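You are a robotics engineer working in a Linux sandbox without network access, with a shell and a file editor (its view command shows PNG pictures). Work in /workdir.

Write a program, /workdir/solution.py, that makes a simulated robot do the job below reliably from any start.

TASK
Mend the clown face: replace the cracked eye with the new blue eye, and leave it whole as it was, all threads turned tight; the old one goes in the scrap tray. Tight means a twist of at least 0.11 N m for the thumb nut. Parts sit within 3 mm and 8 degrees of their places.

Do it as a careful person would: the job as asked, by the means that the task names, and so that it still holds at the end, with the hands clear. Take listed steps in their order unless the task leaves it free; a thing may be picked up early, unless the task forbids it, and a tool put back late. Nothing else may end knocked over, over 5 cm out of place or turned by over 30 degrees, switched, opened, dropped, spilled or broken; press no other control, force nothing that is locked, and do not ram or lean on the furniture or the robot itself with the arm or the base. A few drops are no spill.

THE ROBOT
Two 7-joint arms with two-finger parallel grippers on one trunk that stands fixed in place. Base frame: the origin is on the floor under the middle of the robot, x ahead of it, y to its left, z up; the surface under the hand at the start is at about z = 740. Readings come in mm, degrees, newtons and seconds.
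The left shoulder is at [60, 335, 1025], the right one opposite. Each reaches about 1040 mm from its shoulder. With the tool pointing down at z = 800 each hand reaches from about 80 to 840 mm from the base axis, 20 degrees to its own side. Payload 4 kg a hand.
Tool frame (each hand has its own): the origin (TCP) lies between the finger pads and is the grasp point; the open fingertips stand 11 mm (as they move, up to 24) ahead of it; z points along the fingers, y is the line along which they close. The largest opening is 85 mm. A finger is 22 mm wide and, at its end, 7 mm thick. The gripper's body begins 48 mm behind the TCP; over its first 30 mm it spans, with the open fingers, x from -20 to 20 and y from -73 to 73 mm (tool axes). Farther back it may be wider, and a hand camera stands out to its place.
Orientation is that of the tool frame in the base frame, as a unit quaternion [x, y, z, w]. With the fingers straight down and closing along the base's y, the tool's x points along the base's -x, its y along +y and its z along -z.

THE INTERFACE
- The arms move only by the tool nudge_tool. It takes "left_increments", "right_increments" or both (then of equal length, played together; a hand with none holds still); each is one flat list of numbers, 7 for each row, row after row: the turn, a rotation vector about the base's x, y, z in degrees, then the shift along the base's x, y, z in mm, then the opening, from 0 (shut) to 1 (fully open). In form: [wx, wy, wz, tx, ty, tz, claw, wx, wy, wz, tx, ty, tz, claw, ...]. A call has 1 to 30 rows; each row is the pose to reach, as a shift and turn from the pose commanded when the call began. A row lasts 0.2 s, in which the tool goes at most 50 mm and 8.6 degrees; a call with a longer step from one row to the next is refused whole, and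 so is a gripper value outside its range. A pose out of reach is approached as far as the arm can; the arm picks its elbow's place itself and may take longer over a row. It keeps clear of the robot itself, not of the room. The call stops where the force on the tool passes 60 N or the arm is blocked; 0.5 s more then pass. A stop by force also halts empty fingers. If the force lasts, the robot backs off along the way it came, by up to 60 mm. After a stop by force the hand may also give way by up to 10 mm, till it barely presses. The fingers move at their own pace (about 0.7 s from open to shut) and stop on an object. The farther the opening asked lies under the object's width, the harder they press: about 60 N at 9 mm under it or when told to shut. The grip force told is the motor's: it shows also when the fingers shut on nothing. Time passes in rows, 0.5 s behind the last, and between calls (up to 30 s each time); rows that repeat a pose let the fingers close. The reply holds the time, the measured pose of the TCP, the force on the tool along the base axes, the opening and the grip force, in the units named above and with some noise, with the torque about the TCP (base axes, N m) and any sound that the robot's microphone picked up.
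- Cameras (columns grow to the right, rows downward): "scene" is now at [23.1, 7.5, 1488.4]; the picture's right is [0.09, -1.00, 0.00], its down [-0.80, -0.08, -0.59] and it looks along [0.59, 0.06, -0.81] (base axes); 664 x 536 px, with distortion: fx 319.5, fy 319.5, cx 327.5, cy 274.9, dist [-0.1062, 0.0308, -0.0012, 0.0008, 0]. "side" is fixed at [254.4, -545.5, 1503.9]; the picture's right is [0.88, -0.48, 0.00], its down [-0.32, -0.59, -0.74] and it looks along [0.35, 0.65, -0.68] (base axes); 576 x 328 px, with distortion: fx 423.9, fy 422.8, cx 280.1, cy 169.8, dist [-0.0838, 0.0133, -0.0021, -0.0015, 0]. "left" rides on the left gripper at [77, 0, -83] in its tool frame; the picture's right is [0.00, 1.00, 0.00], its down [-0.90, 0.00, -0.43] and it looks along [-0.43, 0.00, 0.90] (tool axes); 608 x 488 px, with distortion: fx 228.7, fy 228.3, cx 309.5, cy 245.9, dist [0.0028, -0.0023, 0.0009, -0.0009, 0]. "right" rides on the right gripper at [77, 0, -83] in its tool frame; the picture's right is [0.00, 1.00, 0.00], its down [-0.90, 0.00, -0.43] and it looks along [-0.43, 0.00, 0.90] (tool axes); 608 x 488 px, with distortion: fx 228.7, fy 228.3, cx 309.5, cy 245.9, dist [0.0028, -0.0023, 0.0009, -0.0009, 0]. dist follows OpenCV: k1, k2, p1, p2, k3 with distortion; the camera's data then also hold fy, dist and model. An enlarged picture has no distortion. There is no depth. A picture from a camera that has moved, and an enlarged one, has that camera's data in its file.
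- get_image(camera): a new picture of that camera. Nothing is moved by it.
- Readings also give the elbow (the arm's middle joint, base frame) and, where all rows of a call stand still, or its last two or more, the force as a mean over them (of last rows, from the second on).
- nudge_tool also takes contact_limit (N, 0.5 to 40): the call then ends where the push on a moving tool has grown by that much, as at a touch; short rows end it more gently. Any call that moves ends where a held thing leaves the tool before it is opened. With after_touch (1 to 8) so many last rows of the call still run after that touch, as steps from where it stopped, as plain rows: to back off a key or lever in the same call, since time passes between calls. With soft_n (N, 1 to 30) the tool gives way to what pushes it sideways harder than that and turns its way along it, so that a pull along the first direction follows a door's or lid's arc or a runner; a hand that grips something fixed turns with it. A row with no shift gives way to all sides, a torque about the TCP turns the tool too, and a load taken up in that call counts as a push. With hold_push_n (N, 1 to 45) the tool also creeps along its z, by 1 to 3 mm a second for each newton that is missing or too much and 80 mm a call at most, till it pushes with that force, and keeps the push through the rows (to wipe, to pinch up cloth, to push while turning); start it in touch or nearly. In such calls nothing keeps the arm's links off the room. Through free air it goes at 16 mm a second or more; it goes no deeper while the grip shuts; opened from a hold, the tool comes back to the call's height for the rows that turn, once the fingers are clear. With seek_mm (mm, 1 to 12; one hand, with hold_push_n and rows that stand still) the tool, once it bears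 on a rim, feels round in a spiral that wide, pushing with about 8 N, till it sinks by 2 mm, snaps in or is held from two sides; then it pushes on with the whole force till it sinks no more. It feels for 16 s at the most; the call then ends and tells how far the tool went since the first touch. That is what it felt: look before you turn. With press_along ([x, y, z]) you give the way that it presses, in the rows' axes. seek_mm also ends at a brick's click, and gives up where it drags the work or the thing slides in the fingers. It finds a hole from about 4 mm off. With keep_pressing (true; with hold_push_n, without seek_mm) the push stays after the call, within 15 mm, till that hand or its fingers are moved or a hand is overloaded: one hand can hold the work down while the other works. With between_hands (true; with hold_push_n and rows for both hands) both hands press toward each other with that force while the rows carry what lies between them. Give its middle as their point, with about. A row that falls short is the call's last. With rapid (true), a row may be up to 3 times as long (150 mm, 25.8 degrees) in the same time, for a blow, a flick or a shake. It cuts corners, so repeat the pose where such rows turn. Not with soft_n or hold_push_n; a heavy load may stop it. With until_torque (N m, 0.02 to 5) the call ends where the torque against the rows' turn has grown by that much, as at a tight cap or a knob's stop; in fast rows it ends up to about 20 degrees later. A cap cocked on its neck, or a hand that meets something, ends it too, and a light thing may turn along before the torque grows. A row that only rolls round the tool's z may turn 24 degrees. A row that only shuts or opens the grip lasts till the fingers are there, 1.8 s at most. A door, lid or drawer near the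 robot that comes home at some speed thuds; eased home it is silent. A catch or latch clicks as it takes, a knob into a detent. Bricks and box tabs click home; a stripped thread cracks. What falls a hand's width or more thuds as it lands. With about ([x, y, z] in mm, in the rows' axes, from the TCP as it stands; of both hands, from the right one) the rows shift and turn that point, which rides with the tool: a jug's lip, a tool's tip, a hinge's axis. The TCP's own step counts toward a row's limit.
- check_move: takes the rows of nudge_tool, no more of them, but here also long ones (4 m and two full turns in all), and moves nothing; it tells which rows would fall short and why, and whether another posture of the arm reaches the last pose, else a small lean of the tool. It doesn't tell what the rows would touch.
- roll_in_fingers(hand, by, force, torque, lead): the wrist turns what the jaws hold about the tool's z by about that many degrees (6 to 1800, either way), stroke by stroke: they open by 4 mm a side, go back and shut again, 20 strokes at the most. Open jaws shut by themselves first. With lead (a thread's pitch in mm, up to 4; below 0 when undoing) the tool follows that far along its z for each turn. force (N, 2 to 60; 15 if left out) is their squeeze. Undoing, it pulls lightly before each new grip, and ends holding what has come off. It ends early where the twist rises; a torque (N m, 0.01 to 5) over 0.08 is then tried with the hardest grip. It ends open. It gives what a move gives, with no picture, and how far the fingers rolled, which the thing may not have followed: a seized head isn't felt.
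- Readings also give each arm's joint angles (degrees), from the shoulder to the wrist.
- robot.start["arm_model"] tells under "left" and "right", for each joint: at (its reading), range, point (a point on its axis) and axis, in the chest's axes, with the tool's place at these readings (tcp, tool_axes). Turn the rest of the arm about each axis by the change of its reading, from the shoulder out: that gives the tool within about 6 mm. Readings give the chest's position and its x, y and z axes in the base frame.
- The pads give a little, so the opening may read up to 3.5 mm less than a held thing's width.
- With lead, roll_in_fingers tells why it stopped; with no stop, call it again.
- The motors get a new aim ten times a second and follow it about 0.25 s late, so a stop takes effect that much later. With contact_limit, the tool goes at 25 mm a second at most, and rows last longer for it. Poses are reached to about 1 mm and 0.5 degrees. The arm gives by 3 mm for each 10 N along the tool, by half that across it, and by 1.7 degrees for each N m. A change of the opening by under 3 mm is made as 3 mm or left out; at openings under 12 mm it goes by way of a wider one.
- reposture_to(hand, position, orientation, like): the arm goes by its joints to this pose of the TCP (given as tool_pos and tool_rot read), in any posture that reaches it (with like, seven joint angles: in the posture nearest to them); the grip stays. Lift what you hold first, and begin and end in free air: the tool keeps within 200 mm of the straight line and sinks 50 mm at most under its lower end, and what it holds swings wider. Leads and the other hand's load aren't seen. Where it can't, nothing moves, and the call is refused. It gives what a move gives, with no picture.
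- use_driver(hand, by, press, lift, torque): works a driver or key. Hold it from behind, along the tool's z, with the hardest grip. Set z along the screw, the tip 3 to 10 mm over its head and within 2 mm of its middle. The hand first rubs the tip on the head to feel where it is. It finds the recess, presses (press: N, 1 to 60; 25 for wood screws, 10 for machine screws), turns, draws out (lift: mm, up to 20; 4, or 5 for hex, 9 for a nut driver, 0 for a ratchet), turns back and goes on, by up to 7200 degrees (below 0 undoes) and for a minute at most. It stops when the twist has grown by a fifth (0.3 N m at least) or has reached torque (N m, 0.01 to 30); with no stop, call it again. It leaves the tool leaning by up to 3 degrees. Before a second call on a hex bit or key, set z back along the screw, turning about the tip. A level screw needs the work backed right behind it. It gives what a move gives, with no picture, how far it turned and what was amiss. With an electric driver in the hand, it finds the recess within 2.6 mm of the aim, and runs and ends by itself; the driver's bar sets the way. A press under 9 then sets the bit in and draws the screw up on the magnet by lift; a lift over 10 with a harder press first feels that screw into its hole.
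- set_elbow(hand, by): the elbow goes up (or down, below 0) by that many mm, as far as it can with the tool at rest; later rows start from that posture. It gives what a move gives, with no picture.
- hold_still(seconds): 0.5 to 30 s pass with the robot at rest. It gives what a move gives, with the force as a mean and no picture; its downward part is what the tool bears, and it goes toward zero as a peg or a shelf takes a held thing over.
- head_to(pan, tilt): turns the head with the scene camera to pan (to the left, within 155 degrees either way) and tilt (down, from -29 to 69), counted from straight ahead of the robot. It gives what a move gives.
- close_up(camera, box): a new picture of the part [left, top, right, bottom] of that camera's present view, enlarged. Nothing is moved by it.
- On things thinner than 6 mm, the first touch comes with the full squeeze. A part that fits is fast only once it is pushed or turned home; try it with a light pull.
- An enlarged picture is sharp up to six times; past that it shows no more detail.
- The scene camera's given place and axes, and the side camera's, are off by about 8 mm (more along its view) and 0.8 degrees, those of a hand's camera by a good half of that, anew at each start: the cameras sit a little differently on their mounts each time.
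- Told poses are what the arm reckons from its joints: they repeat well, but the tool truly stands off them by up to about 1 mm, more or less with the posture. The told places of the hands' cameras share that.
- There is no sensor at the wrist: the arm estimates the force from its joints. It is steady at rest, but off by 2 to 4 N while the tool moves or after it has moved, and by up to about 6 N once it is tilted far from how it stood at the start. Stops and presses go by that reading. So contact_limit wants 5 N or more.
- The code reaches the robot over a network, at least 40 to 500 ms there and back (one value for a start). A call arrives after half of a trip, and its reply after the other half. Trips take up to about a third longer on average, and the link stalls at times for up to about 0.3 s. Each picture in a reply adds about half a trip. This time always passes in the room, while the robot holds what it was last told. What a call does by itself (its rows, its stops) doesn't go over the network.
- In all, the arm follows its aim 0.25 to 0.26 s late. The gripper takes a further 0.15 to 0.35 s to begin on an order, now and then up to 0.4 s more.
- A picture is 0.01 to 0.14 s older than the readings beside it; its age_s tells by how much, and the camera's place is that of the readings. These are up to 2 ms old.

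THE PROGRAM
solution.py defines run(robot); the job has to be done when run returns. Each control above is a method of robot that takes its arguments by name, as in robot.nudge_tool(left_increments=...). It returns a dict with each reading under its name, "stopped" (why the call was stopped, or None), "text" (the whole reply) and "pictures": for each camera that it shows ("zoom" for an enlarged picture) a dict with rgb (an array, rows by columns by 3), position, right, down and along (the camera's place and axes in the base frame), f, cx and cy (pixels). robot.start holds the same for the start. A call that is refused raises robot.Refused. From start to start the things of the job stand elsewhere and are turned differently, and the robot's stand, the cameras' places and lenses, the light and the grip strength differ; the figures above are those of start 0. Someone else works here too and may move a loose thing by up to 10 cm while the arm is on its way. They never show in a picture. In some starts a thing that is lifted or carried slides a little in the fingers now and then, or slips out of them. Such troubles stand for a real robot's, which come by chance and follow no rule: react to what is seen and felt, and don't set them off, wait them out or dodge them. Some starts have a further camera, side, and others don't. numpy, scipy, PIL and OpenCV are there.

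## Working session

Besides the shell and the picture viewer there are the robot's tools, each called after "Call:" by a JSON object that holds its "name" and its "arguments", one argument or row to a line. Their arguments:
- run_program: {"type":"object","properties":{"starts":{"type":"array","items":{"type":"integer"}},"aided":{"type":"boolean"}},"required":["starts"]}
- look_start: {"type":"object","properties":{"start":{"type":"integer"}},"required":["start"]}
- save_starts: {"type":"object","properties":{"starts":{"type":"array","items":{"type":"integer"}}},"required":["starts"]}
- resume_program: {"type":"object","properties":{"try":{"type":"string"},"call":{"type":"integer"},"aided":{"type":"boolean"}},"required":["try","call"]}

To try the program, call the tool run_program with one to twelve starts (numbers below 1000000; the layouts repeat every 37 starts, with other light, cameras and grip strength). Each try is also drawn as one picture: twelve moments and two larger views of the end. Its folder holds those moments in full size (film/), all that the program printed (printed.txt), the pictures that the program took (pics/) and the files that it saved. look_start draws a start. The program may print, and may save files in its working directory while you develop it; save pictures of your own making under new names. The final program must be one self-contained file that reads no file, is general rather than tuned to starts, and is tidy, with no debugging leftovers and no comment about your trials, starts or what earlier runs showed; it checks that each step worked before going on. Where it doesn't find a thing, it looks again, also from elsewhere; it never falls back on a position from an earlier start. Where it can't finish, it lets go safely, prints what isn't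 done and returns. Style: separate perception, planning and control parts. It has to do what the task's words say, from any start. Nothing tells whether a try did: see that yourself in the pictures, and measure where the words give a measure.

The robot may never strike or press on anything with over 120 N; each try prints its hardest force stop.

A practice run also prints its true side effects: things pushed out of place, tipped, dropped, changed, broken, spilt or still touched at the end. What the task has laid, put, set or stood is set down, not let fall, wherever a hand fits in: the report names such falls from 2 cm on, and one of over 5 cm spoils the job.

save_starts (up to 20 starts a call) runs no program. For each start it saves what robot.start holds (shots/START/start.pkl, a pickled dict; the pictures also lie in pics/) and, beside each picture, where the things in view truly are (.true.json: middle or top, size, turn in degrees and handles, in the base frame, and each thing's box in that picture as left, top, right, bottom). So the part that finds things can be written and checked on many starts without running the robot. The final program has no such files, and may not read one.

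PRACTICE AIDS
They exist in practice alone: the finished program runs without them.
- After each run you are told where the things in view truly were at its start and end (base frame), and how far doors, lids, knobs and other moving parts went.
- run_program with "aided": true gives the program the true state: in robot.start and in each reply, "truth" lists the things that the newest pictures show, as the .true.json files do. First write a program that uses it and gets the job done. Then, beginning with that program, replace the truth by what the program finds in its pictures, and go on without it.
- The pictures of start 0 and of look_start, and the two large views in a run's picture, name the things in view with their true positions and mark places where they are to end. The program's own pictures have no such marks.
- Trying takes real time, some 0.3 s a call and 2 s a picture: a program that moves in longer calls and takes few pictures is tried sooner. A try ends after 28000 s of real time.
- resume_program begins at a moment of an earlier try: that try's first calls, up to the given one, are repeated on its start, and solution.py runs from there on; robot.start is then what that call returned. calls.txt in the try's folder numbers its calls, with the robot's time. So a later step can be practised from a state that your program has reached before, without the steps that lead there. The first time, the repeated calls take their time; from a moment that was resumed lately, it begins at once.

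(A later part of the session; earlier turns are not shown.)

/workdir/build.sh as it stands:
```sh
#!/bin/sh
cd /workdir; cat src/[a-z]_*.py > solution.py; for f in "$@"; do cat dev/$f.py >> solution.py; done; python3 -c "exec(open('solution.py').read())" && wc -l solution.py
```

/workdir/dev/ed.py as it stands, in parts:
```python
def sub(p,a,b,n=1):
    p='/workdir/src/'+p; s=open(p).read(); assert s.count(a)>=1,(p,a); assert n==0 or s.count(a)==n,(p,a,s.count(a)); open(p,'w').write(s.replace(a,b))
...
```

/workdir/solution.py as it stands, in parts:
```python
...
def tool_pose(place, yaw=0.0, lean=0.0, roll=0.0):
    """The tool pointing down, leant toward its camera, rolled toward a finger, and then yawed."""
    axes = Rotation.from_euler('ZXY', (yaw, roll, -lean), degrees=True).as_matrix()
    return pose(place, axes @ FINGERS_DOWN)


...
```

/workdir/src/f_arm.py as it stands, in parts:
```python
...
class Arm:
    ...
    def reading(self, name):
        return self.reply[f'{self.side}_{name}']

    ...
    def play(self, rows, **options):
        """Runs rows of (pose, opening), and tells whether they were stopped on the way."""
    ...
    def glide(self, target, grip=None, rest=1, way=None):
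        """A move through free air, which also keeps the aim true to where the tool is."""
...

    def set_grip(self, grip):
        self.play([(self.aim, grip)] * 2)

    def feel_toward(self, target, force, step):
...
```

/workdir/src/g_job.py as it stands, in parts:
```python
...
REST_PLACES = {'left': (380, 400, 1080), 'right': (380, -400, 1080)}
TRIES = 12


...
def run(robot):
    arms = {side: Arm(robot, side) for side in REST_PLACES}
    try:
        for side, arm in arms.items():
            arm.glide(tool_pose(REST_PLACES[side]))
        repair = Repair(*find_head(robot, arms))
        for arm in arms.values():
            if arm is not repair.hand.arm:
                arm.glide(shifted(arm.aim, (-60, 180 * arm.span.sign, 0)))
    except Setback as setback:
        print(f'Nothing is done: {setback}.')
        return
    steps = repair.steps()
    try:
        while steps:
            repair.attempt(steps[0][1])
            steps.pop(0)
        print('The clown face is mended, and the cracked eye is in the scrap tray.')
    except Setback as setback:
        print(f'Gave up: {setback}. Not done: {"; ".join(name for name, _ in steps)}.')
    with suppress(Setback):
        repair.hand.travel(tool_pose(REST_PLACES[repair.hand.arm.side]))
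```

Call:
{"name": "run_program", "arguments": {
  "starts": [56,55,53],
  "aided": true
}}

```text
start 56: the program ran to its end; ended at 6 s after 2 calls; force stops 0; side effects: none; picture: runs/039_start56/film.png
truly, at the start (base frame, mm): blue eye middle [664.0, -47.0, 804.0], turned -90.0 degrees; blue eye middle [722.0, -173.0, 757.0], turned -37.0 degrees; face plate middle [655.0, -65.0, 818.0], turned -90.0 degrees; cracked eye middle [664.0, -83.0, 804.0], turned -90.0 degrees; mend scrap top [521.0, -110.0, 744.0], turned 50.0 degrees; pinned hair strip middle [535.0, 254.0, 756.0], turned 0.0 degrees; pinned hair strip middle [591.0, 254.0, 756.0], turned 0.0 degrees; scrap tray middle [521.0, -110.0, 751.0], turned 50.0 degrees; pinned hair strip middle [647.0, 254.0, 756.0], turned 0.0 degrees; purple doll t-shirt middle [683.0, -552.0, 761.0], its own corners (two of the hem, then the upper outer ends) [[622.0, -631.0, 742.0], [672.0, -616.0, 762.0], [777.0, -631.0, 743.0], [646.0, -459.0, 741.0]], the middle of its top edge [770.0, -581.0, 748.0], 26% lying open; pinned hair strip middle [703.0, 254.0, 756.0], turned 0.0 degrees
truly, at the end (base frame, mm): blue eye middle [664.0, -47.0, 804.0], turned -90.0 degrees; blue eye middle [722.0, -173.0, 757.0], turned -37.0 degrees; face plate middle [655.0, -65.0, 818.0], turned -90.0 degrees; cracked eye middle [664.0, -83.0, 804.0], turned -90.0 degrees; mend scrap top [521.0, -110.0, 744.0], turned 50.0 degrees; pinned hair strip middle [535.0, 254.0, 756.0], turned 0.0 degrees; pinned hair strip middle [591.0, 254.0, 756.0], turned 0.0 degrees; pinned hair strip middle [647.0, 254.0, 756.0], turned 0.0 degrees
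Traceback (most recent call last):
  File "solution.py", line 2063, in run
    try: _run(_Spy(robot))
         ~~~~^^^^^^^^^^^^^
  File "solution.py", line 2072, in _run
    a.take_posture(REST_JOINTS); tell('posture', a); say(a.reply['text'])
    ^^^^^^^^^^^^^^
AttributeError: 'Arm' object has no attribute 'take_posture'

start 55: the program ran to its end; ended at 7 s after 2 calls; force stops 0; side effects: none; picture: runs/039_start55/film.png
truly, at the start (base frame, mm): blue eye middle [714.0, 103.0, 804.0], turned -90.0 degrees; blue eye middle [694.0, -32.0, 757.0], turned 84.0 degrees; face plate middle [705.0, 85.0, 818.0], turned -90.0 degrees; cracked eye middle [714.0, 67.0, 804.0], turned -90.0 degrees; mend scrap top [527.0, 29.0, 744.0], turned -60.0 degrees; scrap tray middle [527.0, 29.0, 751.0], turned -60.0 degrees; pinned hair strip middle [585.0, 404.0, 756.0], turned 0.0 degrees; pinned hair strip middle [641.0, 404.0, 756.0], turned 0.0 degrees; pinned hair strip middle [697.0, 404.0, 756.0], turned 0.0 degrees; pinned hair strip middle [753.0, 404.0, 756.0], turned 0.0 degrees
truly, at the end (base frame, mm): blue eye middle [714.0, 103.0, 804.0], turned -90.0 degrees; blue eye middle [694.0, -32.0, 757.0], turned 84.0 degrees; face plate middle [705.0, 85.0, 818.0], turned -90.0 degrees; cracked eye middle [714.0, 67.0, 804.0], turned -90.0 degrees; mend scrap top [527.0, 29.0, 744.0], turned -60.0 degrees; pinned hair strip middle [585.0, 404.0, 756.0], turned 0.0 degrees; pinned hair strip middle [641.0, 404.0, 756.0], turned 0.0 degrees; pinned hair strip middle [697.0, 404.0, 756.0], turned 0.0 degrees
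Traceback (most recent call last):
  File "solution.py", line 2063, in run
    try: _run(_Spy(robot))
         ~~~~^^^^^^^^^^^^^
  File "solution.py", line 2072, in _run
    a.take_posture(REST_JOINTS); tell('posture', a); say(a.reply['text'])
    ^^^^^^^^^^^^^^
AttributeError: 'Arm' object has no attribute 'take_posture'

start 53: the program ran to its end; ended at 7 s after 2 calls; force stops 0; side effects: none; picture: runs/039_start53/film.png
truly, at the start (base frame, mm): blue eye middle [614.0, -47.0, 804.0], turned -90.0 degrees; blue eye middle [656.0, -184.0, 757.0], turned 80.0 degrees; face plate middle [605.0, -65.0, 818.0], turned -90.0 degrees; cracked eye middle [614.0, -83.0, 804.0], turned -90.0 degrees; mend scrap top [448.0, -94.0, 744.0], turned -85.0 degrees; scrap tray middle [448.0, -94.0, 751.0], turned -85.0 degrees; purple doll t-shirt middle [633.0, -552.0, 761.0], its own corners (two of the hem, then the upper outer ends) [[572.0, -631.0, 742.0], [622.0, -616.0, 762.0], [727.0, -631.0, 743.0], [596.0, -459.0, 741.0]], the middle of its top edge [720.0, -581.0, 748.0], 26% lying open; leaflet middle [793.0, -141.0, 873.0], turned -90.0 degrees; pinned hair strip middle [485.0, 254.0, 756.0], turned 0.0 degrees; pinned hair strip middle [541.0, 254.0, 756.0], turned 0.0 degrees
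truly, at the end (base frame, mm): blue eye middle [614.0, -47.0, 804.0], turned -90.0 degrees; blue eye middle [656.0, -184.0, 757.0], turned 80.0 degrees; face plate middle [605.0, -65.0, 818.0], turned -90.0 degrees; cracked eye middle [614.0, -83.0, 804.0], turned -90.0 degrees; mend scrap top [448.0, -94.0, 744.0], turned -85.0 degrees; pinned hair strip middle [485.0, 254.0, 756.0], turned 0.0 degrees; pinned hair strip middle [541.0, 254.0, 756.0], turned 0.0 degrees; pinned hair strip middle [597.0, 254.0, 756.0], turned 0.0 degrees; purple doll t-shirt middle [633.0, -552.0, 761.0], its own corners (two of the hem, then the upper outer ends) [[572.0, -631.0, 742.0], [622.0, -616.0, 762.0], [727.0, -631.0, 743.0], [596.0, -459.0, 741.0]], the middle of its top edge [720.0, -581.0, 748.0], 26% lying open; doll eye box middle [485.0, 670.0, 748.0], turned -6.0 degrees; pinned hair strip middle [653.0, 254.0, 756.0], turned 0.0 degrees
Traceback (most recent call last):
  File "solution.py", line 2063, in run
    try: _run(_Spy(robot))
         ~~~~^^^^^^^^^^^^^
  File "solution.py", line 2072, in _run
    a.take_posture(REST_JOINTS); tell('posture', a); say(a.reply['text'])
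    ^^^^^^^^^^^^^^
AttributeError: 'Arm' object has no attribute 'take_posture'
```

```bash
cd /workdir && python3 - <<'E'
exec(open('/workdir/dev/ed.py').read())
sub('f_arm.py', '''    def set_grip(self, grip):
        self.play([(self.aim, grip)] * 2)
''', '''    def take_posture(self, joints):
        """Goes to the posture that is nearest to some joint angles and leaves the tool as it is."""
        with suppress(self.robot.Refused):
            self.reply = self.robot.reposture_to(
                hand=self.side, position=self.reading('tool_pos'),
                orientation=self.reading('tool_rot'), like=joints)
            self.aim = self.tool

    def set_grip(self, grip):
        self.play([(self.aim, grip)] * 2)
''')
sub('g_job.py', '''TRIES = 12
''', '''# With the elbow outward like this, the wrist has room to turn both ways over the table.
REST_JOINTS = [-78, 26, -95, 96, 26, 86, 161]
TRIES = 12
''')
sub('g_job.py', '''            arm.glide(tool_pose(REST_PLACES[side]))
        repair =''', '''            arm.glide(tool_pose(REST_PLACES[side]))
        for arm in arms.values():
            arm.take_posture(REST_JOINTS)
        repair =''')
E
./build.sh hook x; rm -f out.txt; grep -n take_posture solution.py
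```

```text
2088 solution.py
1294:    def take_posture(self, joints):
1972:            arm.take_posture(REST_JOINTS)
2084:        a.take_posture(REST_JOINTS); tell('posture', a); say(a.reply['text'])
```

Call:
{"name": "run_program", "arguments": {
  "starts": [56,55],
  "aided": true
}}

```text
start 56: the program ran to its end; ended at 65 s after 18 calls; force stops 0; side effects: none; picture: runs/040_start56/film.png
truly, at the start (base frame, mm): blue eye middle [664.0, -47.0, 804.0], turned -90.0 degrees; blue eye middle [722.0, -173.0, 757.0], turned -37.0 degrees; face plate middle [655.0, -65.0, 818.0], turned -90.0 degrees; cracked eye middle [664.0, -83.0, 804.0], turned -90.0 degrees; mend scrap top [521.0, -110.0, 744.0], turned 50.0 degrees; pinned hair strip middle [535.0, 254.0, 756.0], turned 0.0 degrees; pinned hair strip middle [591.0, 254.0, 756.0], turned 0.0 degrees; scrap tray middle [521.0, -110.0, 751.0], turned 50.0 degrees; pinned hair strip middle [647.0, 254.0, 756.0], turned 0.0 degrees; purple doll t-shirt middle [683.0, -552.0, 761.0], its own corners (two of the hem, then the upper outer ends) [[622.0, -631.0, 742.0], [672.0, -616.0, 762.0], [777.0, -631.0, 743.0], [646.0, -459.0, 741.0]], the middle of its top edge [770.0, -581.0, 748.0], 26% lying open; pinned hair strip middle [703.0, 254.0, 756.0], turned 0.0 degrees
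truly, at the end (base frame, mm): blue eye middle [664.0, -47.0, 804.0], turned -90.0 degrees; blue eye middle [722.0, -173.0, 757.0], turned -37.0 degrees; face plate middle [655.0, -65.0, 818.0], turned -90.0 degrees; cracked eye middle [664.0, -83.0, 804.0], turned -90.0 degrees; mend scrap top [521.0, -110.0, 744.0], turned 50.0 degrees; pinned hair strip middle [535.0, 254.0, 756.0], turned 0.0 degrees; pinned hair strip middle [591.0, 254.0, 756.0], turned 0.0 degrees; pinned hair strip middle [647.0, 254.0, 756.0], turned 0.0 degrees

start 55: the program ran to its end; ended at 52 s after 18 calls; force stops 0; side effects: none; picture: runs/040_start55/film.png
truly, at the start (base frame, mm): blue eye middle [714.0, 103.0, 804.0], turned -90.0 degrees; blue eye middle [694.0, -32.0, 757.0], turned 84.0 degrees; face plate middle [705.0, 85.0, 818.0], turned -90.0 degrees; cracked eye middle [714.0, 67.0, 804.0], turned -90.0 degrees; mend scrap top [527.0, 29.0, 744.0], turned -60.0 degrees; scrap tray middle [527.0, 29.0, 751.0], turned -60.0 degrees; pinned hair strip middle [585.0, 404.0, 756.0], turned 0.0 degrees; pinned hair strip middle [641.0, 404.0, 756.0], turned 0.0 degrees; pinned hair strip middle [697.0, 404.0, 756.0], turned 0.0 degrees; pinned hair strip middle [753.0, 404.0, 756.0], turned 0.0 degrees
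truly, at the end (base frame, mm): blue eye middle [714.0, 103.0, 804.0], turned -90.0 degrees; blue eye middle [694.0, -32.0, 757.0], turned 84.0 degrees; face plate middle [705.0, 85.0, 818.0], turned -90.0 degrees; cracked eye middle [714.0, 67.0, 804.0], turned -90.0 degrees; mend scrap top [527.0, 29.0, 744.0], turned -60.0 degrees; pinned hair strip middle [585.0, 404.0, 756.0], turned 0.0 degrees; pinned hair strip middle [641.0, 404.0, 756.0], turned 0.0 degrees; pinned hair strip middle [697.0, 404.0, 756.0], turned 0.0 degrees
```

```bash
cd /workdir && grep -v '^[a-z]*_\|^chest\|^head\|^truth\|^time' runs/040_start56/out.txt | cut -c1-200; grep -v '^[a-z]*_\|^chest\|^head\|^truth\|^time' runs/040_start55/out.txt | cut -c1-200
```

```text
[   0 c0] start left [ 451.1   88.7 1049. ] [ 0. -0.  0.] J [ 18.  23. -21.  79.   8.  80. 141.] E [ 214.  287. 1414.]
[   4 c1] rest left [ 380.   399.7 1080.7] [-0.   0.1 -0.1] J [-78.  15. -81.  96.  15.  82. 175.] E [  70.  432. 1433.]
[   4 c1] start right [ 494.9 -356.1 1065.8] [0.  0.1 0.3] J [  41.   28.   71.   84.  -27.   87. -150.] E [ 219. -206. 1394.]
[   6 c2] rest right [ 379.9 -400.1 1080. ] [0.  0.2 0.1] J [  67.    5.   88.  100.   -6.   80. -158.] E [  88. -292. 1443.]
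[   7 c3] posture left [ 380.2  399.8 1080.9] [0.  0.1 0.1] J [-78.  27. -96.  96.  27.  87. 160.] E [  87.  514. 1402.]
[   7 c3] time: 7.3
[  24 c4] posture right [ 380.4 -399.8 1080.4] [-0.   0.1  0. ] J [-78.  27. -96.  96.  27.  87. 159.] E [  88. -516. 1401.]
[  24 c4] time: 24.0
[  28 c5]  left [ 566.1   63.2 1003.9] [0.  0.1 0. ] J [  5.  49. -59.  58.  40.  91. 128.] E [ 374.  312. 1305.]
[  29 c6]  left [ 605.7  133.  1003.3] [ 0.   0.  -0.3] J [ -3.  51. -60.  56.  42.  92. 137.] E [ 381.  354. 1296.]
[  31 c7]  left [639.4  65.1 959.6] [ 0.   0.  -0.2] J [  9.  59. -56.  43.  45.  93. 137.] E [ 414.  285. 1248.]
[  33 c8]  left [639.8  65.  959.5] [-30.1   0.2  -0.4] J [  8.  60. -59.  43.  48.  94. 166.] E [ 418.  288. 1242.]
[  37 c9]  left [639.6  65.  959.6] [74.7  0.2  0. ] J [ 11.  56. -45.  43.  36.  90.  66.] E [ 401.  270. 1263.]
[  40 c10]  left [640.   64.7 959.6] [ 0.1 -0.1 -0.2] J [  9.  59. -56.  43.  45.  93. 137.] E [ 415.  284. 1246.]
[  44 c11]  left [ 379.9  400.2 1079.6] [ 0.1 -0.1 -0.3] J [-77.  29. -97.  96.  28.  88. 158.] E [  91.  525. 1397.]
[  48 c12]  right [ 565.7  -62.9 1002.9] [ 0.1  0.1 -0.2] J [  5.  49. -59.  58.  41.  91. 128.] E [ 374. -312. 1304.]
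[  50 c13]  right [ 605.7 -133.5 1003.4] [-0.   0.1 -0.1] J [ -2.  50. -59.  56.  41.  92. 137.] E [ 378. -350. 1299.]
[  51 c14]  right [638.9 -65.  959.5] [-0.   0.1 -0.1] J [  9.  59. -56.  43.  45.  93. 137.] E [ 414. -283. 1248.]
[  53 c15]  right [639.5 -65.1 959.5] [30.   0.3  0.1] J [  8.  60. -59.  43.  48.  94. 166.] E [ 417. -289. 1243.]
[  58 c16]  right [639.5 -65.4 959.7] [-74.9   0.    0.2] J [ 11.  56. -45.  44.  36.  90.  65.] E [ 401. -271. 1265.]
[  61 c17]  right [639.4 -65.5 959.2] [-0.   0.2 -0.1] J [  9.  59. -56.  43.  45.  93. 137.] E [ 414. -284. 1248.]
[  65 c18]  right [ 379.4 -400.5 1079.4] [-0.1 -0.   0.1] J [-78.  29. -97.  96.  28.  88. 158.] E [  90. -524. 1397.]
[  65 c18] end
[   0 c0] start left [ 495.2  224.  1028.5] [ 0. -0.  0.] J [ -8.  23. -31.  84.  12.  76. 155.] E [ 220.  358. 1413.]
[   3 c1] rest left [ 379.8  400.2 1080.3] [ 0. -0.  0.] J [-78.  15. -81.  96.  15.  82. 175.] E [  70.  432. 1433.]
[   3 c1] start right [ 449.1  -98.8 1034.9] [0.1 0.  0. ] J [ 11.  23. -30.  82.  12.  77. 139.] E [ 223. -306. 1412.]
[   6 c2] rest right [ 379.7 -400.4 1080.2] [0.1 0.  0.1] J [-78.  15. -81.  96.  15.  82. 176.] E [  70. -432. 1433.]
[   8 c3] posture left [ 379.4  400.3 1079.8] [-0.2 -0.1 -0. ] J [-78.  27. -96.  96.  27.  87. 160.] E [  88.  515. 1402.]
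[   8 c3] time: 8.2
[  10 c4] posture right [ 379.5 -400.5 1080.4] [-0.1 -0.1  0.1] J [-78.  27. -96.  96.  27.  87. 160.] E [  87. -514. 1403.]
[  10 c4] time: 9.9
[  14 c5]  left [ 566.5   62.9 1003.9] [0.3 0.  0.1] J [  5.  49. -59.  58.  40.  91. 128.] E [ 374.  311. 1304.]
[  16 c6]  left [ 606.6  133.7 1003.9] [0.3 0.  0.1] J [ -2.  51. -60.  55.  42.  92. 136.] E [ 381.  352. 1296.]
[  17 c7]  left [640.1  65.1 960.4] [0.3 0.1 0.1] J [  9.  59. -56.  42.  45.  93. 137.] E [ 414.  282. 1248.]
[  19 c8]  left [640.1  65.1 960.5] [-29.7   0.1   0. ] J [  8.  60. -59.  43.  48.  94. 166.] E [ 417.  286. 1243.]
[  24 c9]  left [640.3  64.9 960.9] [75.2  0.1  0.2] J [ 12.  56. -44.  42.  35.  91.  65.] E [ 402.  267. 1262.]
[  27 c10]  left [640.1  64.8 960.2] [ 0.5  0.2 -0. ] J [  9.  59. -56.  43.  45.  93. 136.] E [ 413.  283. 1249.]
[  31 c11]  left [ 379.9  399.8 1080.5] [ 0.5  0.1 -0. ] J [-77.  28. -97.  96.  28.  88. 158.] E [  90.  523. 1398.]
[  35 c12]  right [ 566.3  -63.2 1003.7] [ 0.3 -0.  -0.1] J [  5.  49. -59.  58.  40.  91. 129.] E [ 374. -312. 1304.]
[  37 c13]  right [ 606.2 -133.4 1003.7] [0.3 0.  0. ] J [ -2.  50. -60.  56.  42.  92. 137.] E [ 381. -352. 1297.]
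[  38 c14]  right [640.4 -64.7 959.5] [ 0.5 -0.  -0.1] J [  9.  59. -55.  43.  45.  93. 137.] E [ 414. -282. 1248.]
[  41 c15]  right [640.6 -65.1 959.8] [30.3  0.1 -0. ] J [  8.  60. -59.  43.  48.  94. 166.] E [ 418. -286. 1243.]
[  45 c16]  right [640.  -64.8 960.2] [-74.7   0.1  -0.2] J [ 12.  56. -44.  42.  36.  91.  66.] E [ 402. -267. 1262.]
[  48 c17]  right [639.7 -64.7 959.8] [0.  0.2 0.1] J [  9.  59. -56.  43.  45.  93. 137.] E [ 413. -284. 1249.]
[  52 c18]  right [ 379.9 -399.8 1079.5] [0.  0.2 0.1] J [-78.  29. -98.  96.  28.  88. 158.] E [  90. -524. 1397.]
[  52 c18] end
```

```bash
cd /workdir && ./build.sh hook; rm -f out.txt; awk 'length>100' src/*.py
```

```text
2077 solution.py
```

Call:
{"name": "run_program", "arguments": {
  "starts": [56,76,78,80,82,84,86,88,89,90,91,92],
  "aided": true
}}

```text
start 56: the program ran to its end; ended at 679 s after 378 calls; force stops 0; side effects: none; picture: runs/041_start56/film.png
truly, at the start (base frame, mm): blue eye middle [664.0, -47.0, 804.0], turned -90.0 degrees; blue eye middle [722.0, -173.0, 757.0], turned -37.0 degrees; face plate middle [655.0, -65.0, 818.0], turned -90.0 degrees; cracked eye middle [664.0, -83.0, 804.0], turned -90.0 degrees; mend scrap top [521.0, -110.0, 744.0], turned 50.0 degrees; pinned hair strip middle [535.0, 254.0, 756.0], turned 0.0 degrees; pinned hair strip middle [591.0, 254.0, 756.0], turned 0.0 degrees; scrap tray middle [521.0, -110.0, 751.0], turned 50.0 degrees; pinned hair strip middle [647.0, 254.0, 756.0], turned 0.0 degrees; purple doll t-shirt middle [683.0, -552.0, 761.0], its own corners (two of the hem, then the upper outer ends) [[622.0, -631.0, 742.0], [672.0, -616.0, 762.0], [777.0, -631.0, 743.0], [646.0, -459.0, 741.0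]], the middle of its top edge [770.0, -581.0, 748.0], 26% lying open; pinned hair strip middle [703.0, 254.0, 756.0], turned 0.0 degrees
truly, at the end (base frame, mm): blue eye middle [664.0, -47.0, 804.0], turned -90.0 degrees; blue eye middle [664.0, -82.0, 804.0], turned -86.0 degrees; face plate middle [655.0, -65.0, 818.0], turned -91.0 degrees; cracked eye middle [519.0, -109.0, 761.0], turned -38.0 degrees; mend scrap top [521.0, -110.0, 744.0], turned 50.0 degrees; doll eye box middle [535.0, 670.0, 748.0], turned -6.0 degrees
The clown face is mended, and the cracked eye is in the scrap tray.

start 76: the program ran to its end; ended at 594 s after 324 calls; force stops 0; side effects: none; picture: runs/041_start76/film.png
truly, at the start (base frame, mm): blue eye middle [664.0, -47.0, 804.0], turned -90.0 degrees; blue eye middle [743.0, 31.0, 757.0], turned -15.0 degrees; face plate middle [655.0, -65.0, 818.0], turned -90.0 degrees; cracked eye middle [664.0, -83.0, 804.0], turned -90.0 degrees; mend scrap top [682.0, -218.0, 744.0], turned 5.0 degrees; pinned hair strip middle [535.0, 254.0, 756.0], turned 0.0 degrees; pinned hair strip middle [591.0, 254.0, 756.0], turned 0.0 degrees; pinned hair strip middle [647.0, 254.0, 756.0], turned 0.0 degrees; pinned hair strip middle [703.0, 254.0, 756.0], turned 0.0 degrees; pinned hair strip middle [759.0, 254.0, 756.0], turned 0.0 degrees; pinned hair strip middle [815.0, 254.0, 756.0], turned 0.0 degrees
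truly, at the end (base frame, mm): blue eye middle [664.0, -47.0, 804.0], turned -90.0 degrees; blue eye middle [664.0, -82.0, 804.0], turned -95.0 degrees; face plate middle [655.0, -65.0, 818.0], turned -89.0 degrees; cracked eye middle [681.0, -217.0, 761.0], turned -34.0 degrees; mend scrap top [682.0, -218.0, 744.0], turned 5.0 degrees; doll eye box middle [535.0, 670.0, 748.0], turned -6.0 degrees
The clown face is mended, and the cracked eye is in the scrap tray.

start 78: the program ran to its end; ended at 634 s after 364 calls; force stops 0; side effects: none; picture: runs/041_start78/film.png
truly, at the start (base frame, mm): blue eye middle [614.0, 53.0, 804.0], turned -90.0 degrees; blue eye middle [562.0, 183.0, 757.0], turned 152.0 degrees; face plate middle [605.0, 35.0, 818.0], turned -90.0 degrees; cracked eye middle [614.0, 17.0, 804.0], turned -90.0 degrees; mend scrap top [528.0, -114.0, 744.0], turned -97.0 degrees; pinned hair strip middle [485.0, 354.0, 756.0], turned 0.0 degrees; pinned hair strip middle [541.0, 354.0, 756.0], turned 0.0 degrees; pinned hair strip middle [597.0, 354.0, 756.0], turned 0.0 degrees; pinned hair strip middle [653.0, 354.0, 756.0], turned 0.0 degrees; pinned hair strip middle [709.0, 354.0, 756.0], turned 0.0 degrees; scrap tray middle [528.0, -114.0, 751.0], turned -97.0 degrees; pinned hair strip middle [765.0, 354.0, 756.0], turned 0.0 degrees
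truly, at the end (base frame, mm): blue eye middle [614.0, 53.0, 804.0], turned -90.0 degrees; blue eye middle [614.0, 17.0, 804.0], turned -150.0 degrees; face plate middle [605.0, 35.0, 818.0], turned -89.0 degrees; cracked eye middle [529.0, -115.0, 761.0], turned -147.0 degrees; mend scrap top [528.0, -114.0, 744.0], turned -97.0 degrees; pinned hair strip middle [485.0, 354.0, 756.0], turned 0.0 degrees; pinned hair strip middle [541.0, 354.0, 756.0], turned 0.0 degrees; pinned hair strip middle [597.0, 354.0, 756.0], turned 0.0 degrees; pinned hair strip middle [653.0, 354.0, 756.0], turned 0.0 degrees
The clown face is mended, and the cracked eye is in the scrap tray.

start 80: the program ran to its end; ended at 613 s after 340 calls; force stops 0; side effects: none; picture: runs/041_start80/film.png
truly, at the start (base frame, mm): blue eye middle [664.0, 53.0, 804.0], turned -90.0 degrees; blue eye middle [678.0, 205.0, 757.0], turned 167.0 degrees; face plate middle [655.0, 35.0, 818.0], turned -90.0 degrees; cracked eye middle [664.0, 17.0, 804.0], turned -90.0 degrees; mend scrap top [540.0, 99.0, 744.0], turned -101.0 degrees; pinned hair strip middle [535.0, 354.0, 756.0], turned 0.0 degrees; pinned hair strip middle [591.0, 354.0, 756.0], turned 0.0 degrees; pinned hair strip middle [647.0, 354.0, 756.0], turned 0.0 degrees; scrap tray middle [540.0, 99.0, 751.0], turned -101.0 degrees; pinned hair strip middle [703.0, 354.0, 756.0], turned 0.0 degrees; pinned hair strip middle [759.0, 354.0, 756.0], turned 0.0 degrees; pinned hair strip middle [815.0, 354.0, 756.0], turned 0.0 degrees
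truly, at the end (base frame, mm): blue eye middle [664.0, 53.0, 804.0], turned -90.0 degrees; blue eye middle [665.0, 17.0, 804.0], turned 128.0 degrees; face plate middle [655.0, 35.0, 818.0], turned -89.0 degrees; cracked eye middle [542.0, 98.0, 761.0], turned -51.0 degrees; mend scrap top [540.0, 99.0, 744.0], turned -101.0 degrees; pinned hair strip middle [535.0, 354.0, 756.0], turned 0.0 degrees; pinned hair strip middle [591.0, 354.0, 756.0], turned 0.0 degrees; pinned hair strip middle [647.0, 354.0, 756.0], turned 0.0 degrees
The clown face is mended, and the cracked eye is in the scrap tray.

start 82: the program ran to its end; ended at 628 s after 339 calls; force stops 0; side effects: none; picture: runs/041_start82/film.png
truly, at the start (base frame, mm): blue eye middle [763.0, -31.0, 757.0], turned -134.0 degrees; face plate middle [655.0, -15.0, 818.0], turned -90.0 degrees; cracked eye middle [664.0, -33.0, 804.0], turned -90.0 degrees; mend scrap top [666.0, 124.0, 744.0], turned -51.0 degrees; pinned hair strip middle [535.0, 304.0, 756.0], turned 0.0 degrees; pinned hair strip middle [591.0, 304.0, 756.0], turned 0.0 degrees; scrap tray middle [666.0, 124.0, 751.0], turned -51.0 degrees; pinned hair strip middle [647.0, 304.0, 756.0], turned 0.0 degrees; pinned hair strip middle [703.0, 304.0, 756.0], turned 0.0 degrees; pinned hair strip middle [759.0, 304.0, 756.0], turned 0.0 degrees; pinned hair strip middle [815.0, 304.0, 756.0], turned 0.0 degrees
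truly, at the end (base frame, mm): blue eye middle [664.0, -32.0, 804.0], turned 166.0 degrees; face plate middle [655.0, -15.0, 818.0], turned -90.0 degrees; cracked eye middle [666.0, 125.0, 761.0], turned -30.0 degrees; mend scrap top [666.0, 124.0, 744.0], turned -51.0 degrees; doll eye box middle [535.0, 720.0, 748.0], turned -6.0 degrees
The clown face is mended, and the cracked eye is in the scrap tray.

start 84: the program ran to its end; ended at 649 s after 337 calls; force stops 0; side effects: none; picture: runs/041_start84/film.png
truly, at the start (base frame, mm): blue eye middle [664.0, 3.0, 804.0], turned -90.0 degrees; blue eye middle [724.0, 62.0, 757.0], turned 105.0 degrees; face plate middle [655.0, -15.0, 818.0], turned -90.0 degrees; cracked eye middle [664.0, -33.0, 804.0], turned -90.0 degrees; mend scrap top [484.0, -22.0, 744.0], turned -51.0 degrees; pinned hair strip middle [535.0, 304.0, 756.0], turned 0.0 degrees; pinned hair strip middle [591.0, 304.0, 756.0], turned 0.0 degrees; pinned hair strip middle [647.0, 304.0, 756.0], turned 0.0 degrees; pinned hair strip middle [703.0, 304.0, 756.0], turned 0.0 degrees; scrap tray middle [484.0, -22.0, 751.0], turned -51.0 degrees; pinned hair strip middle [759.0, 304.0, 756.0], turned 0.0 degrees; pinned hair strip middle [815.0, 304.0, 756.0], turned 0.0 degrees
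truly, at the end (base frame, mm): blue eye middle [664.0, 3.0, 804.0], turned -90.0 degrees; blue eye middle [664.0, -33.0, 804.0], turned 26.0 degrees; face plate middle [655.0, -15.0, 818.0], turned -92.0 degrees; cracked eye middle [483.0, -22.0, 761.0], turned -41.0 degrees; mend scrap top [484.0, -22.0, 744.0], turned -51.0 degrees; doll eye box middle [535.0, 720.0, 748.0], turned -6.0 degrees
The clown face is mended, and the cracked eye is in the scrap tray.

start 86: the program ran to its end; ended at 632 s after 327 calls; force stops 0; side effects: none; picture: runs/041_start86/film.png
truly, at the start (base frame, mm): blue eye middle [664.0, 103.0, 804.0], turned -90.0 degrees; blue eye middle [750.0, 124.0, 757.0], turned -104.0 degrees; face plate middle [655.0, 85.0, 818.0], turned -90.0 degrees; mend scrap top [621.0, -55.0, 744.0], turned -114.0 degrees; scrap tray middle [621.0, -55.0, 751.0], turned -114.0 degrees; pinned hair strip middle [535.0, 404.0, 756.0], turned 0.0 degrees; pinned hair strip middle [591.0, 404.0, 756.0], turned 0.0 degrees
truly, at the end (base frame, mm): blue eye middle [664.0, 103.0, 804.0], turned -90.0 degrees; blue eye middle [664.0, 67.0, 804.0], turned -44.0 degrees; face plate middle [655.0, 85.0, 818.0], turned -88.0 degrees; cracked eye middle [622.0, -55.0, 761.0], turned -154.0 degrees; mend scrap top [621.0, -55.0, 744.0], turned -114.0 degrees; pinned hair strip middle [535.0, 404.0, 756.0], turned 0.0 degrees; pinned hair strip middle [591.0, 404.0, 756.0], turned 0.0 degrees; pinned hair strip middle [647.0, 404.0, 756.0], turned 0.0 degrees
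The clown face is mended, and the cracked eye is in the scrap tray.

start 88: the program ran to its end; ended at 609 s after 358 calls; force stops 0; side effects: none; picture: runs/041_start88/film.png
truly, at the start (base frame, mm): blue eye middle [614.0, 103.0, 804.0], turned -90.0 degrees; blue eye middle [606.0, -18.0, 757.0], turned -109.0 degrees; face plate middle [605.0, 85.0, 818.0], turned -90.0 degrees; cracked eye middle [614.0, 67.0, 804.0], turned -90.0 degrees; mend scrap top [579.0, 246.0, 744.0], turned 142.0 degrees; scrap tray middle [579.0, 246.0, 751.0], turned 142.0 degrees; pinned hair strip middle [485.0, 404.0, 756.0], turned 0.0 degrees; pinned hair strip middle [541.0, 404.0, 756.0], turned 0.0 degrees
truly, at the end (base frame, mm): blue eye middle [614.0, 103.0, 804.0], turned -90.0 degrees; blue eye middle [614.0, 67.0, 804.0], turned -145.0 degrees; face plate middle [605.0, 85.0, 818.0], turned -90.0 degrees; cracked eye middle [579.0, 245.0, 761.0], turned -49.0 degrees; mend scrap top [579.0, 246.0, 744.0], turned 142.0 degrees; pinned hair strip middle [485.0, 404.0, 756.0], turned 0.0 degrees; pinned hair strip middle [541.0, 404.0, 756.0], turned 0.0 degrees; pinned hair strip middle [597.0, 404.0, 756.0], turned 0.0 degrees; scrap tray middle [579.0, 246.0, 751.0], turned 142.0 degrees; pinned hair strip middle [653.0, 404.0, 756.0], turned 0.0 degrees
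The clown face is mended, and the cracked eye is in the scrap tray.

start 89: the program ran to its end; ended at 626 s after 325 calls; force stops 0; side effects: none; picture: runs/041_start89/film.png
truly, at the start (base frame, mm): blue eye middle [614.0, 53.0, 804.0], turned -90.0 degrees; blue eye middle [633.0, 118.0, 757.0], turned 6.0 degrees; face plate middle [605.0, 35.0, 818.0], turned -90.0 degrees; cracked eye middle [614.0, 17.0, 804.0], turned -90.0 degrees; mend scrap top [595.0, -158.0, 744.0], turned -97.0 degrees; scrap tray middle [595.0, -158.0, 751.0], turned -97.0 degrees; pinned hair strip middle [485.0, 354.0, 756.0], turned 0.0 degrees; pinned hair strip middle [541.0, 354.0, 756.0], turned 0.0 degrees; pinned hair strip middle [597.0, 354.0, 756.0], turned 0.0 degrees; pinned hair strip middle [653.0, 354.0, 756.0], turned 0.0 degrees; leaflet middle [793.0, -76.0, 873.0], turned -89.0 degrees; pinned hair strip middle [709.0, 354.0, 756.0], turned 0.0 degrees; purple doll t-shirt middle [633.0, -452.0, 761.0], its own corners (two of the hem, then the upper outer ends) [[572.0, -531.0, 742.0], [622.0, -516.0, 762.0], [727.0, -531.0, 743.0], [596.0, -359.0, 741.0]], the middle of its top edge [720.0, -481.0, 748.0], 26% lying open; pinned hair strip middle [765.0, 354.0, 756.0], turned 0.0 degrees
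truly, at the end (base frame, mm): blue eye middle [614.0, 53.0, 804.0], turned -90.0 degrees; blue eye middle [614.0, 17.0, 804.0], turned -64.0 degrees; face plate middle [605.0, 35.0, 818.0], turned -89.0 degrees; cracked eye middle [595.0, -158.0, 761.0], turned -167.0 degrees; mend scrap top [595.0, -158.0, 744.0], turned -97.0 degrees; pinned hair strip middle [485.0, 354.0, 756.0], turned 0.0 degrees; pinned hair strip middle [541.0, 354.0, 756.0], turned 0.0 degrees; pinned hair strip middle [597.0, 354.0, 756.0], turned 0.0 degrees; pinned hair strip middle [653.0, 354.0, 756.0], turned 0.0 degrees
The clown face is mended, and the cracked eye is in the scrap tray.

start 90: the program ran to its end; ended at 665 s after 334 calls; force stops 0; side effects: none; picture: runs/041_start90/film.png
truly, at the start (base frame, mm): blue eye middle [614.0, -47.0, 804.0], turned -90.0 degrees; blue eye middle [656.0, -184.0, 757.0], turned 80.0 degrees; face plate middle [605.0, -65.0, 818.0], turned -90.0 degrees; cracked eye middle [614.0, -83.0, 804.0], turned -90.0 degrees; mend scrap top [448.0, -94.0, 744.0], turned -85.0 degrees; pinned hair strip middle [485.0, 254.0, 756.0], turned 0.0 degrees; pinned hair strip middle [541.0, 254.0, 756.0], turned 0.0 degrees; pinned hair strip middle [597.0, 254.0, 756.0], turned 0.0 degrees; scrap tray middle [448.0, -94.0, 751.0], turned -85.0 degrees; pinned hair strip middle [653.0, 254.0, 756.0], turned 0.0 degrees; pinned hair strip middle [709.0, 254.0, 756.0], turned 0.0 degrees
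truly, at the end (base frame, mm): blue eye middle [614.0, -47.0, 804.0], turned -90.0 degrees; blue eye middle [614.0, -83.0, 804.0], turned 29.0 degrees; face plate middle [605.0, -65.0, 818.0], turned -90.0 degrees; cracked eye middle [449.0, -94.0, 761.0], turned -45.0 degrees; mend scrap top [448.0, -94.0, 744.0], turned -85.0 degrees; doll eye box middle [485.0, 670.0, 748.0], turned -6.0 degrees; purple doll t-shirt middle [633.0, -552.0, 761.0], its own corners (two of the hem, then the upper outer ends) [[572.0, -631.0, 742.0], [622.0, -616.0, 762.0], [727.0, -631.0, 743.0], [596.0, -459.0, 741.0]], the middle of its top edge [720.0, -581.0, 748.0], 26% lying open; lace card middle [595.0, 672.0, 748.0], turned 3.0 degrees
The clown face is mended, and the cracked eye is in the scrap tray.

start 91: the program ran to its end; ended at 2105 s after 792 calls; force stops 0; side effects: none; picture: runs/041_start91/film.png
truly, at the start (base frame, mm): blue eye middle [664.0, 3.0, 804.0], turned -90.0 degrees; blue eye middle [592.0, 114.0, 757.0], turned 88.0 degrees; face plate middle [655.0, -15.0, 818.0], turned -90.0 degrees; mend scrap top [654.0, -191.0, 744.0], turned -65.0 degrees; pinned hair strip middle [535.0, 304.0, 756.0], turned 0.0 degrees; pinned hair strip middle [591.0, 304.0, 756.0], turned 0.0 degrees; pinned hair strip middle [647.0, 304.0, 756.0], turned 0.0 degrees; pinned hair strip middle [703.0, 304.0, 756.0], turned 0.0 degrees; scrap tray middle [654.0, -191.0, 751.0], turned -65.0 degrees
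truly, at the end (base frame, mm): blue eye middle [664.0, 3.0, 804.0], turned -90.0 degrees; blue eye middle [592.0, 114.0, 757.0], turned 88.0 degrees; eye clamp middle [475.0, -145.0, 744.0], turned -90.0 degrees; thumb nut middle [565.0, -125.0, 745.0], turned -146.0 degrees; face plate middle [484.0, -15.0, 766.0], turned -91.0 degrees; cracked eye middle [655.0, -190.0, 761.0], turned -28.0 degrees; mend scrap top [654.0, -191.0, 744.0], turned -65.0 degrees; doll eye box middle [535.0, 720.0, 748.0], turned -6.0 degrees
Gave up: the hand cannot get at the new eye. Not done: putting in the new eye; putting the eye clamp back; turning the thumb nut tight; snapping the face plate on; making sure that the cracked eye is in the tray.

start 92: the program ran to its end; ended at 846 s after 433 calls; force stops 0; side effects: none; picture: runs/041_start92/film.png
truly, at the start (base frame, mm): blue eye middle [694.0, -32.0, 757.0], turned 84.0 degrees; face plate middle [705.0, 85.0, 818.0], turned -90.0 degrees; mend scrap top [527.0, 29.0, 744.0], turned -60.0 degrees; scrap tray middle [527.0, 29.0, 751.0], turned -60.0 degrees; pinned hair strip middle [585.0, 404.0, 756.0], turned 0.0 degrees; pinned hair strip middle [641.0, 404.0, 756.0], turned 0.0 degrees; pinned hair strip middle [697.0, 404.0, 756.0], turned 0.0 degrees; pinned hair strip middle [753.0, 404.0, 756.0], turned 0.0 degrees
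truly, at the end (base frame, mm): blue eye middle [714.0, 103.0, 804.0], turned -90.0 degrees; blue eye middle [714.0, 67.0, 804.0], turned 144.0 degrees; face plate middle [705.0, 85.0, 818.0], turned -89.0 degrees; cracked eye middle [527.0, 29.0, 761.0], turned -148.0 degrees; mend scrap top [527.0, 29.0, 744.0], turned -60.0 degrees; pinned hair strip middle [585.0, 404.0, 756.0], turned 0.0 degrees; pinned hair strip middle [641.0, 404.0, 756.0], turned 0.0 degrees; pinned hair strip middle [697.0, 404.0, 756.0], turned 0.0 degrees
The clown face is mended, and the cracked eye is in the scrap tray.
```

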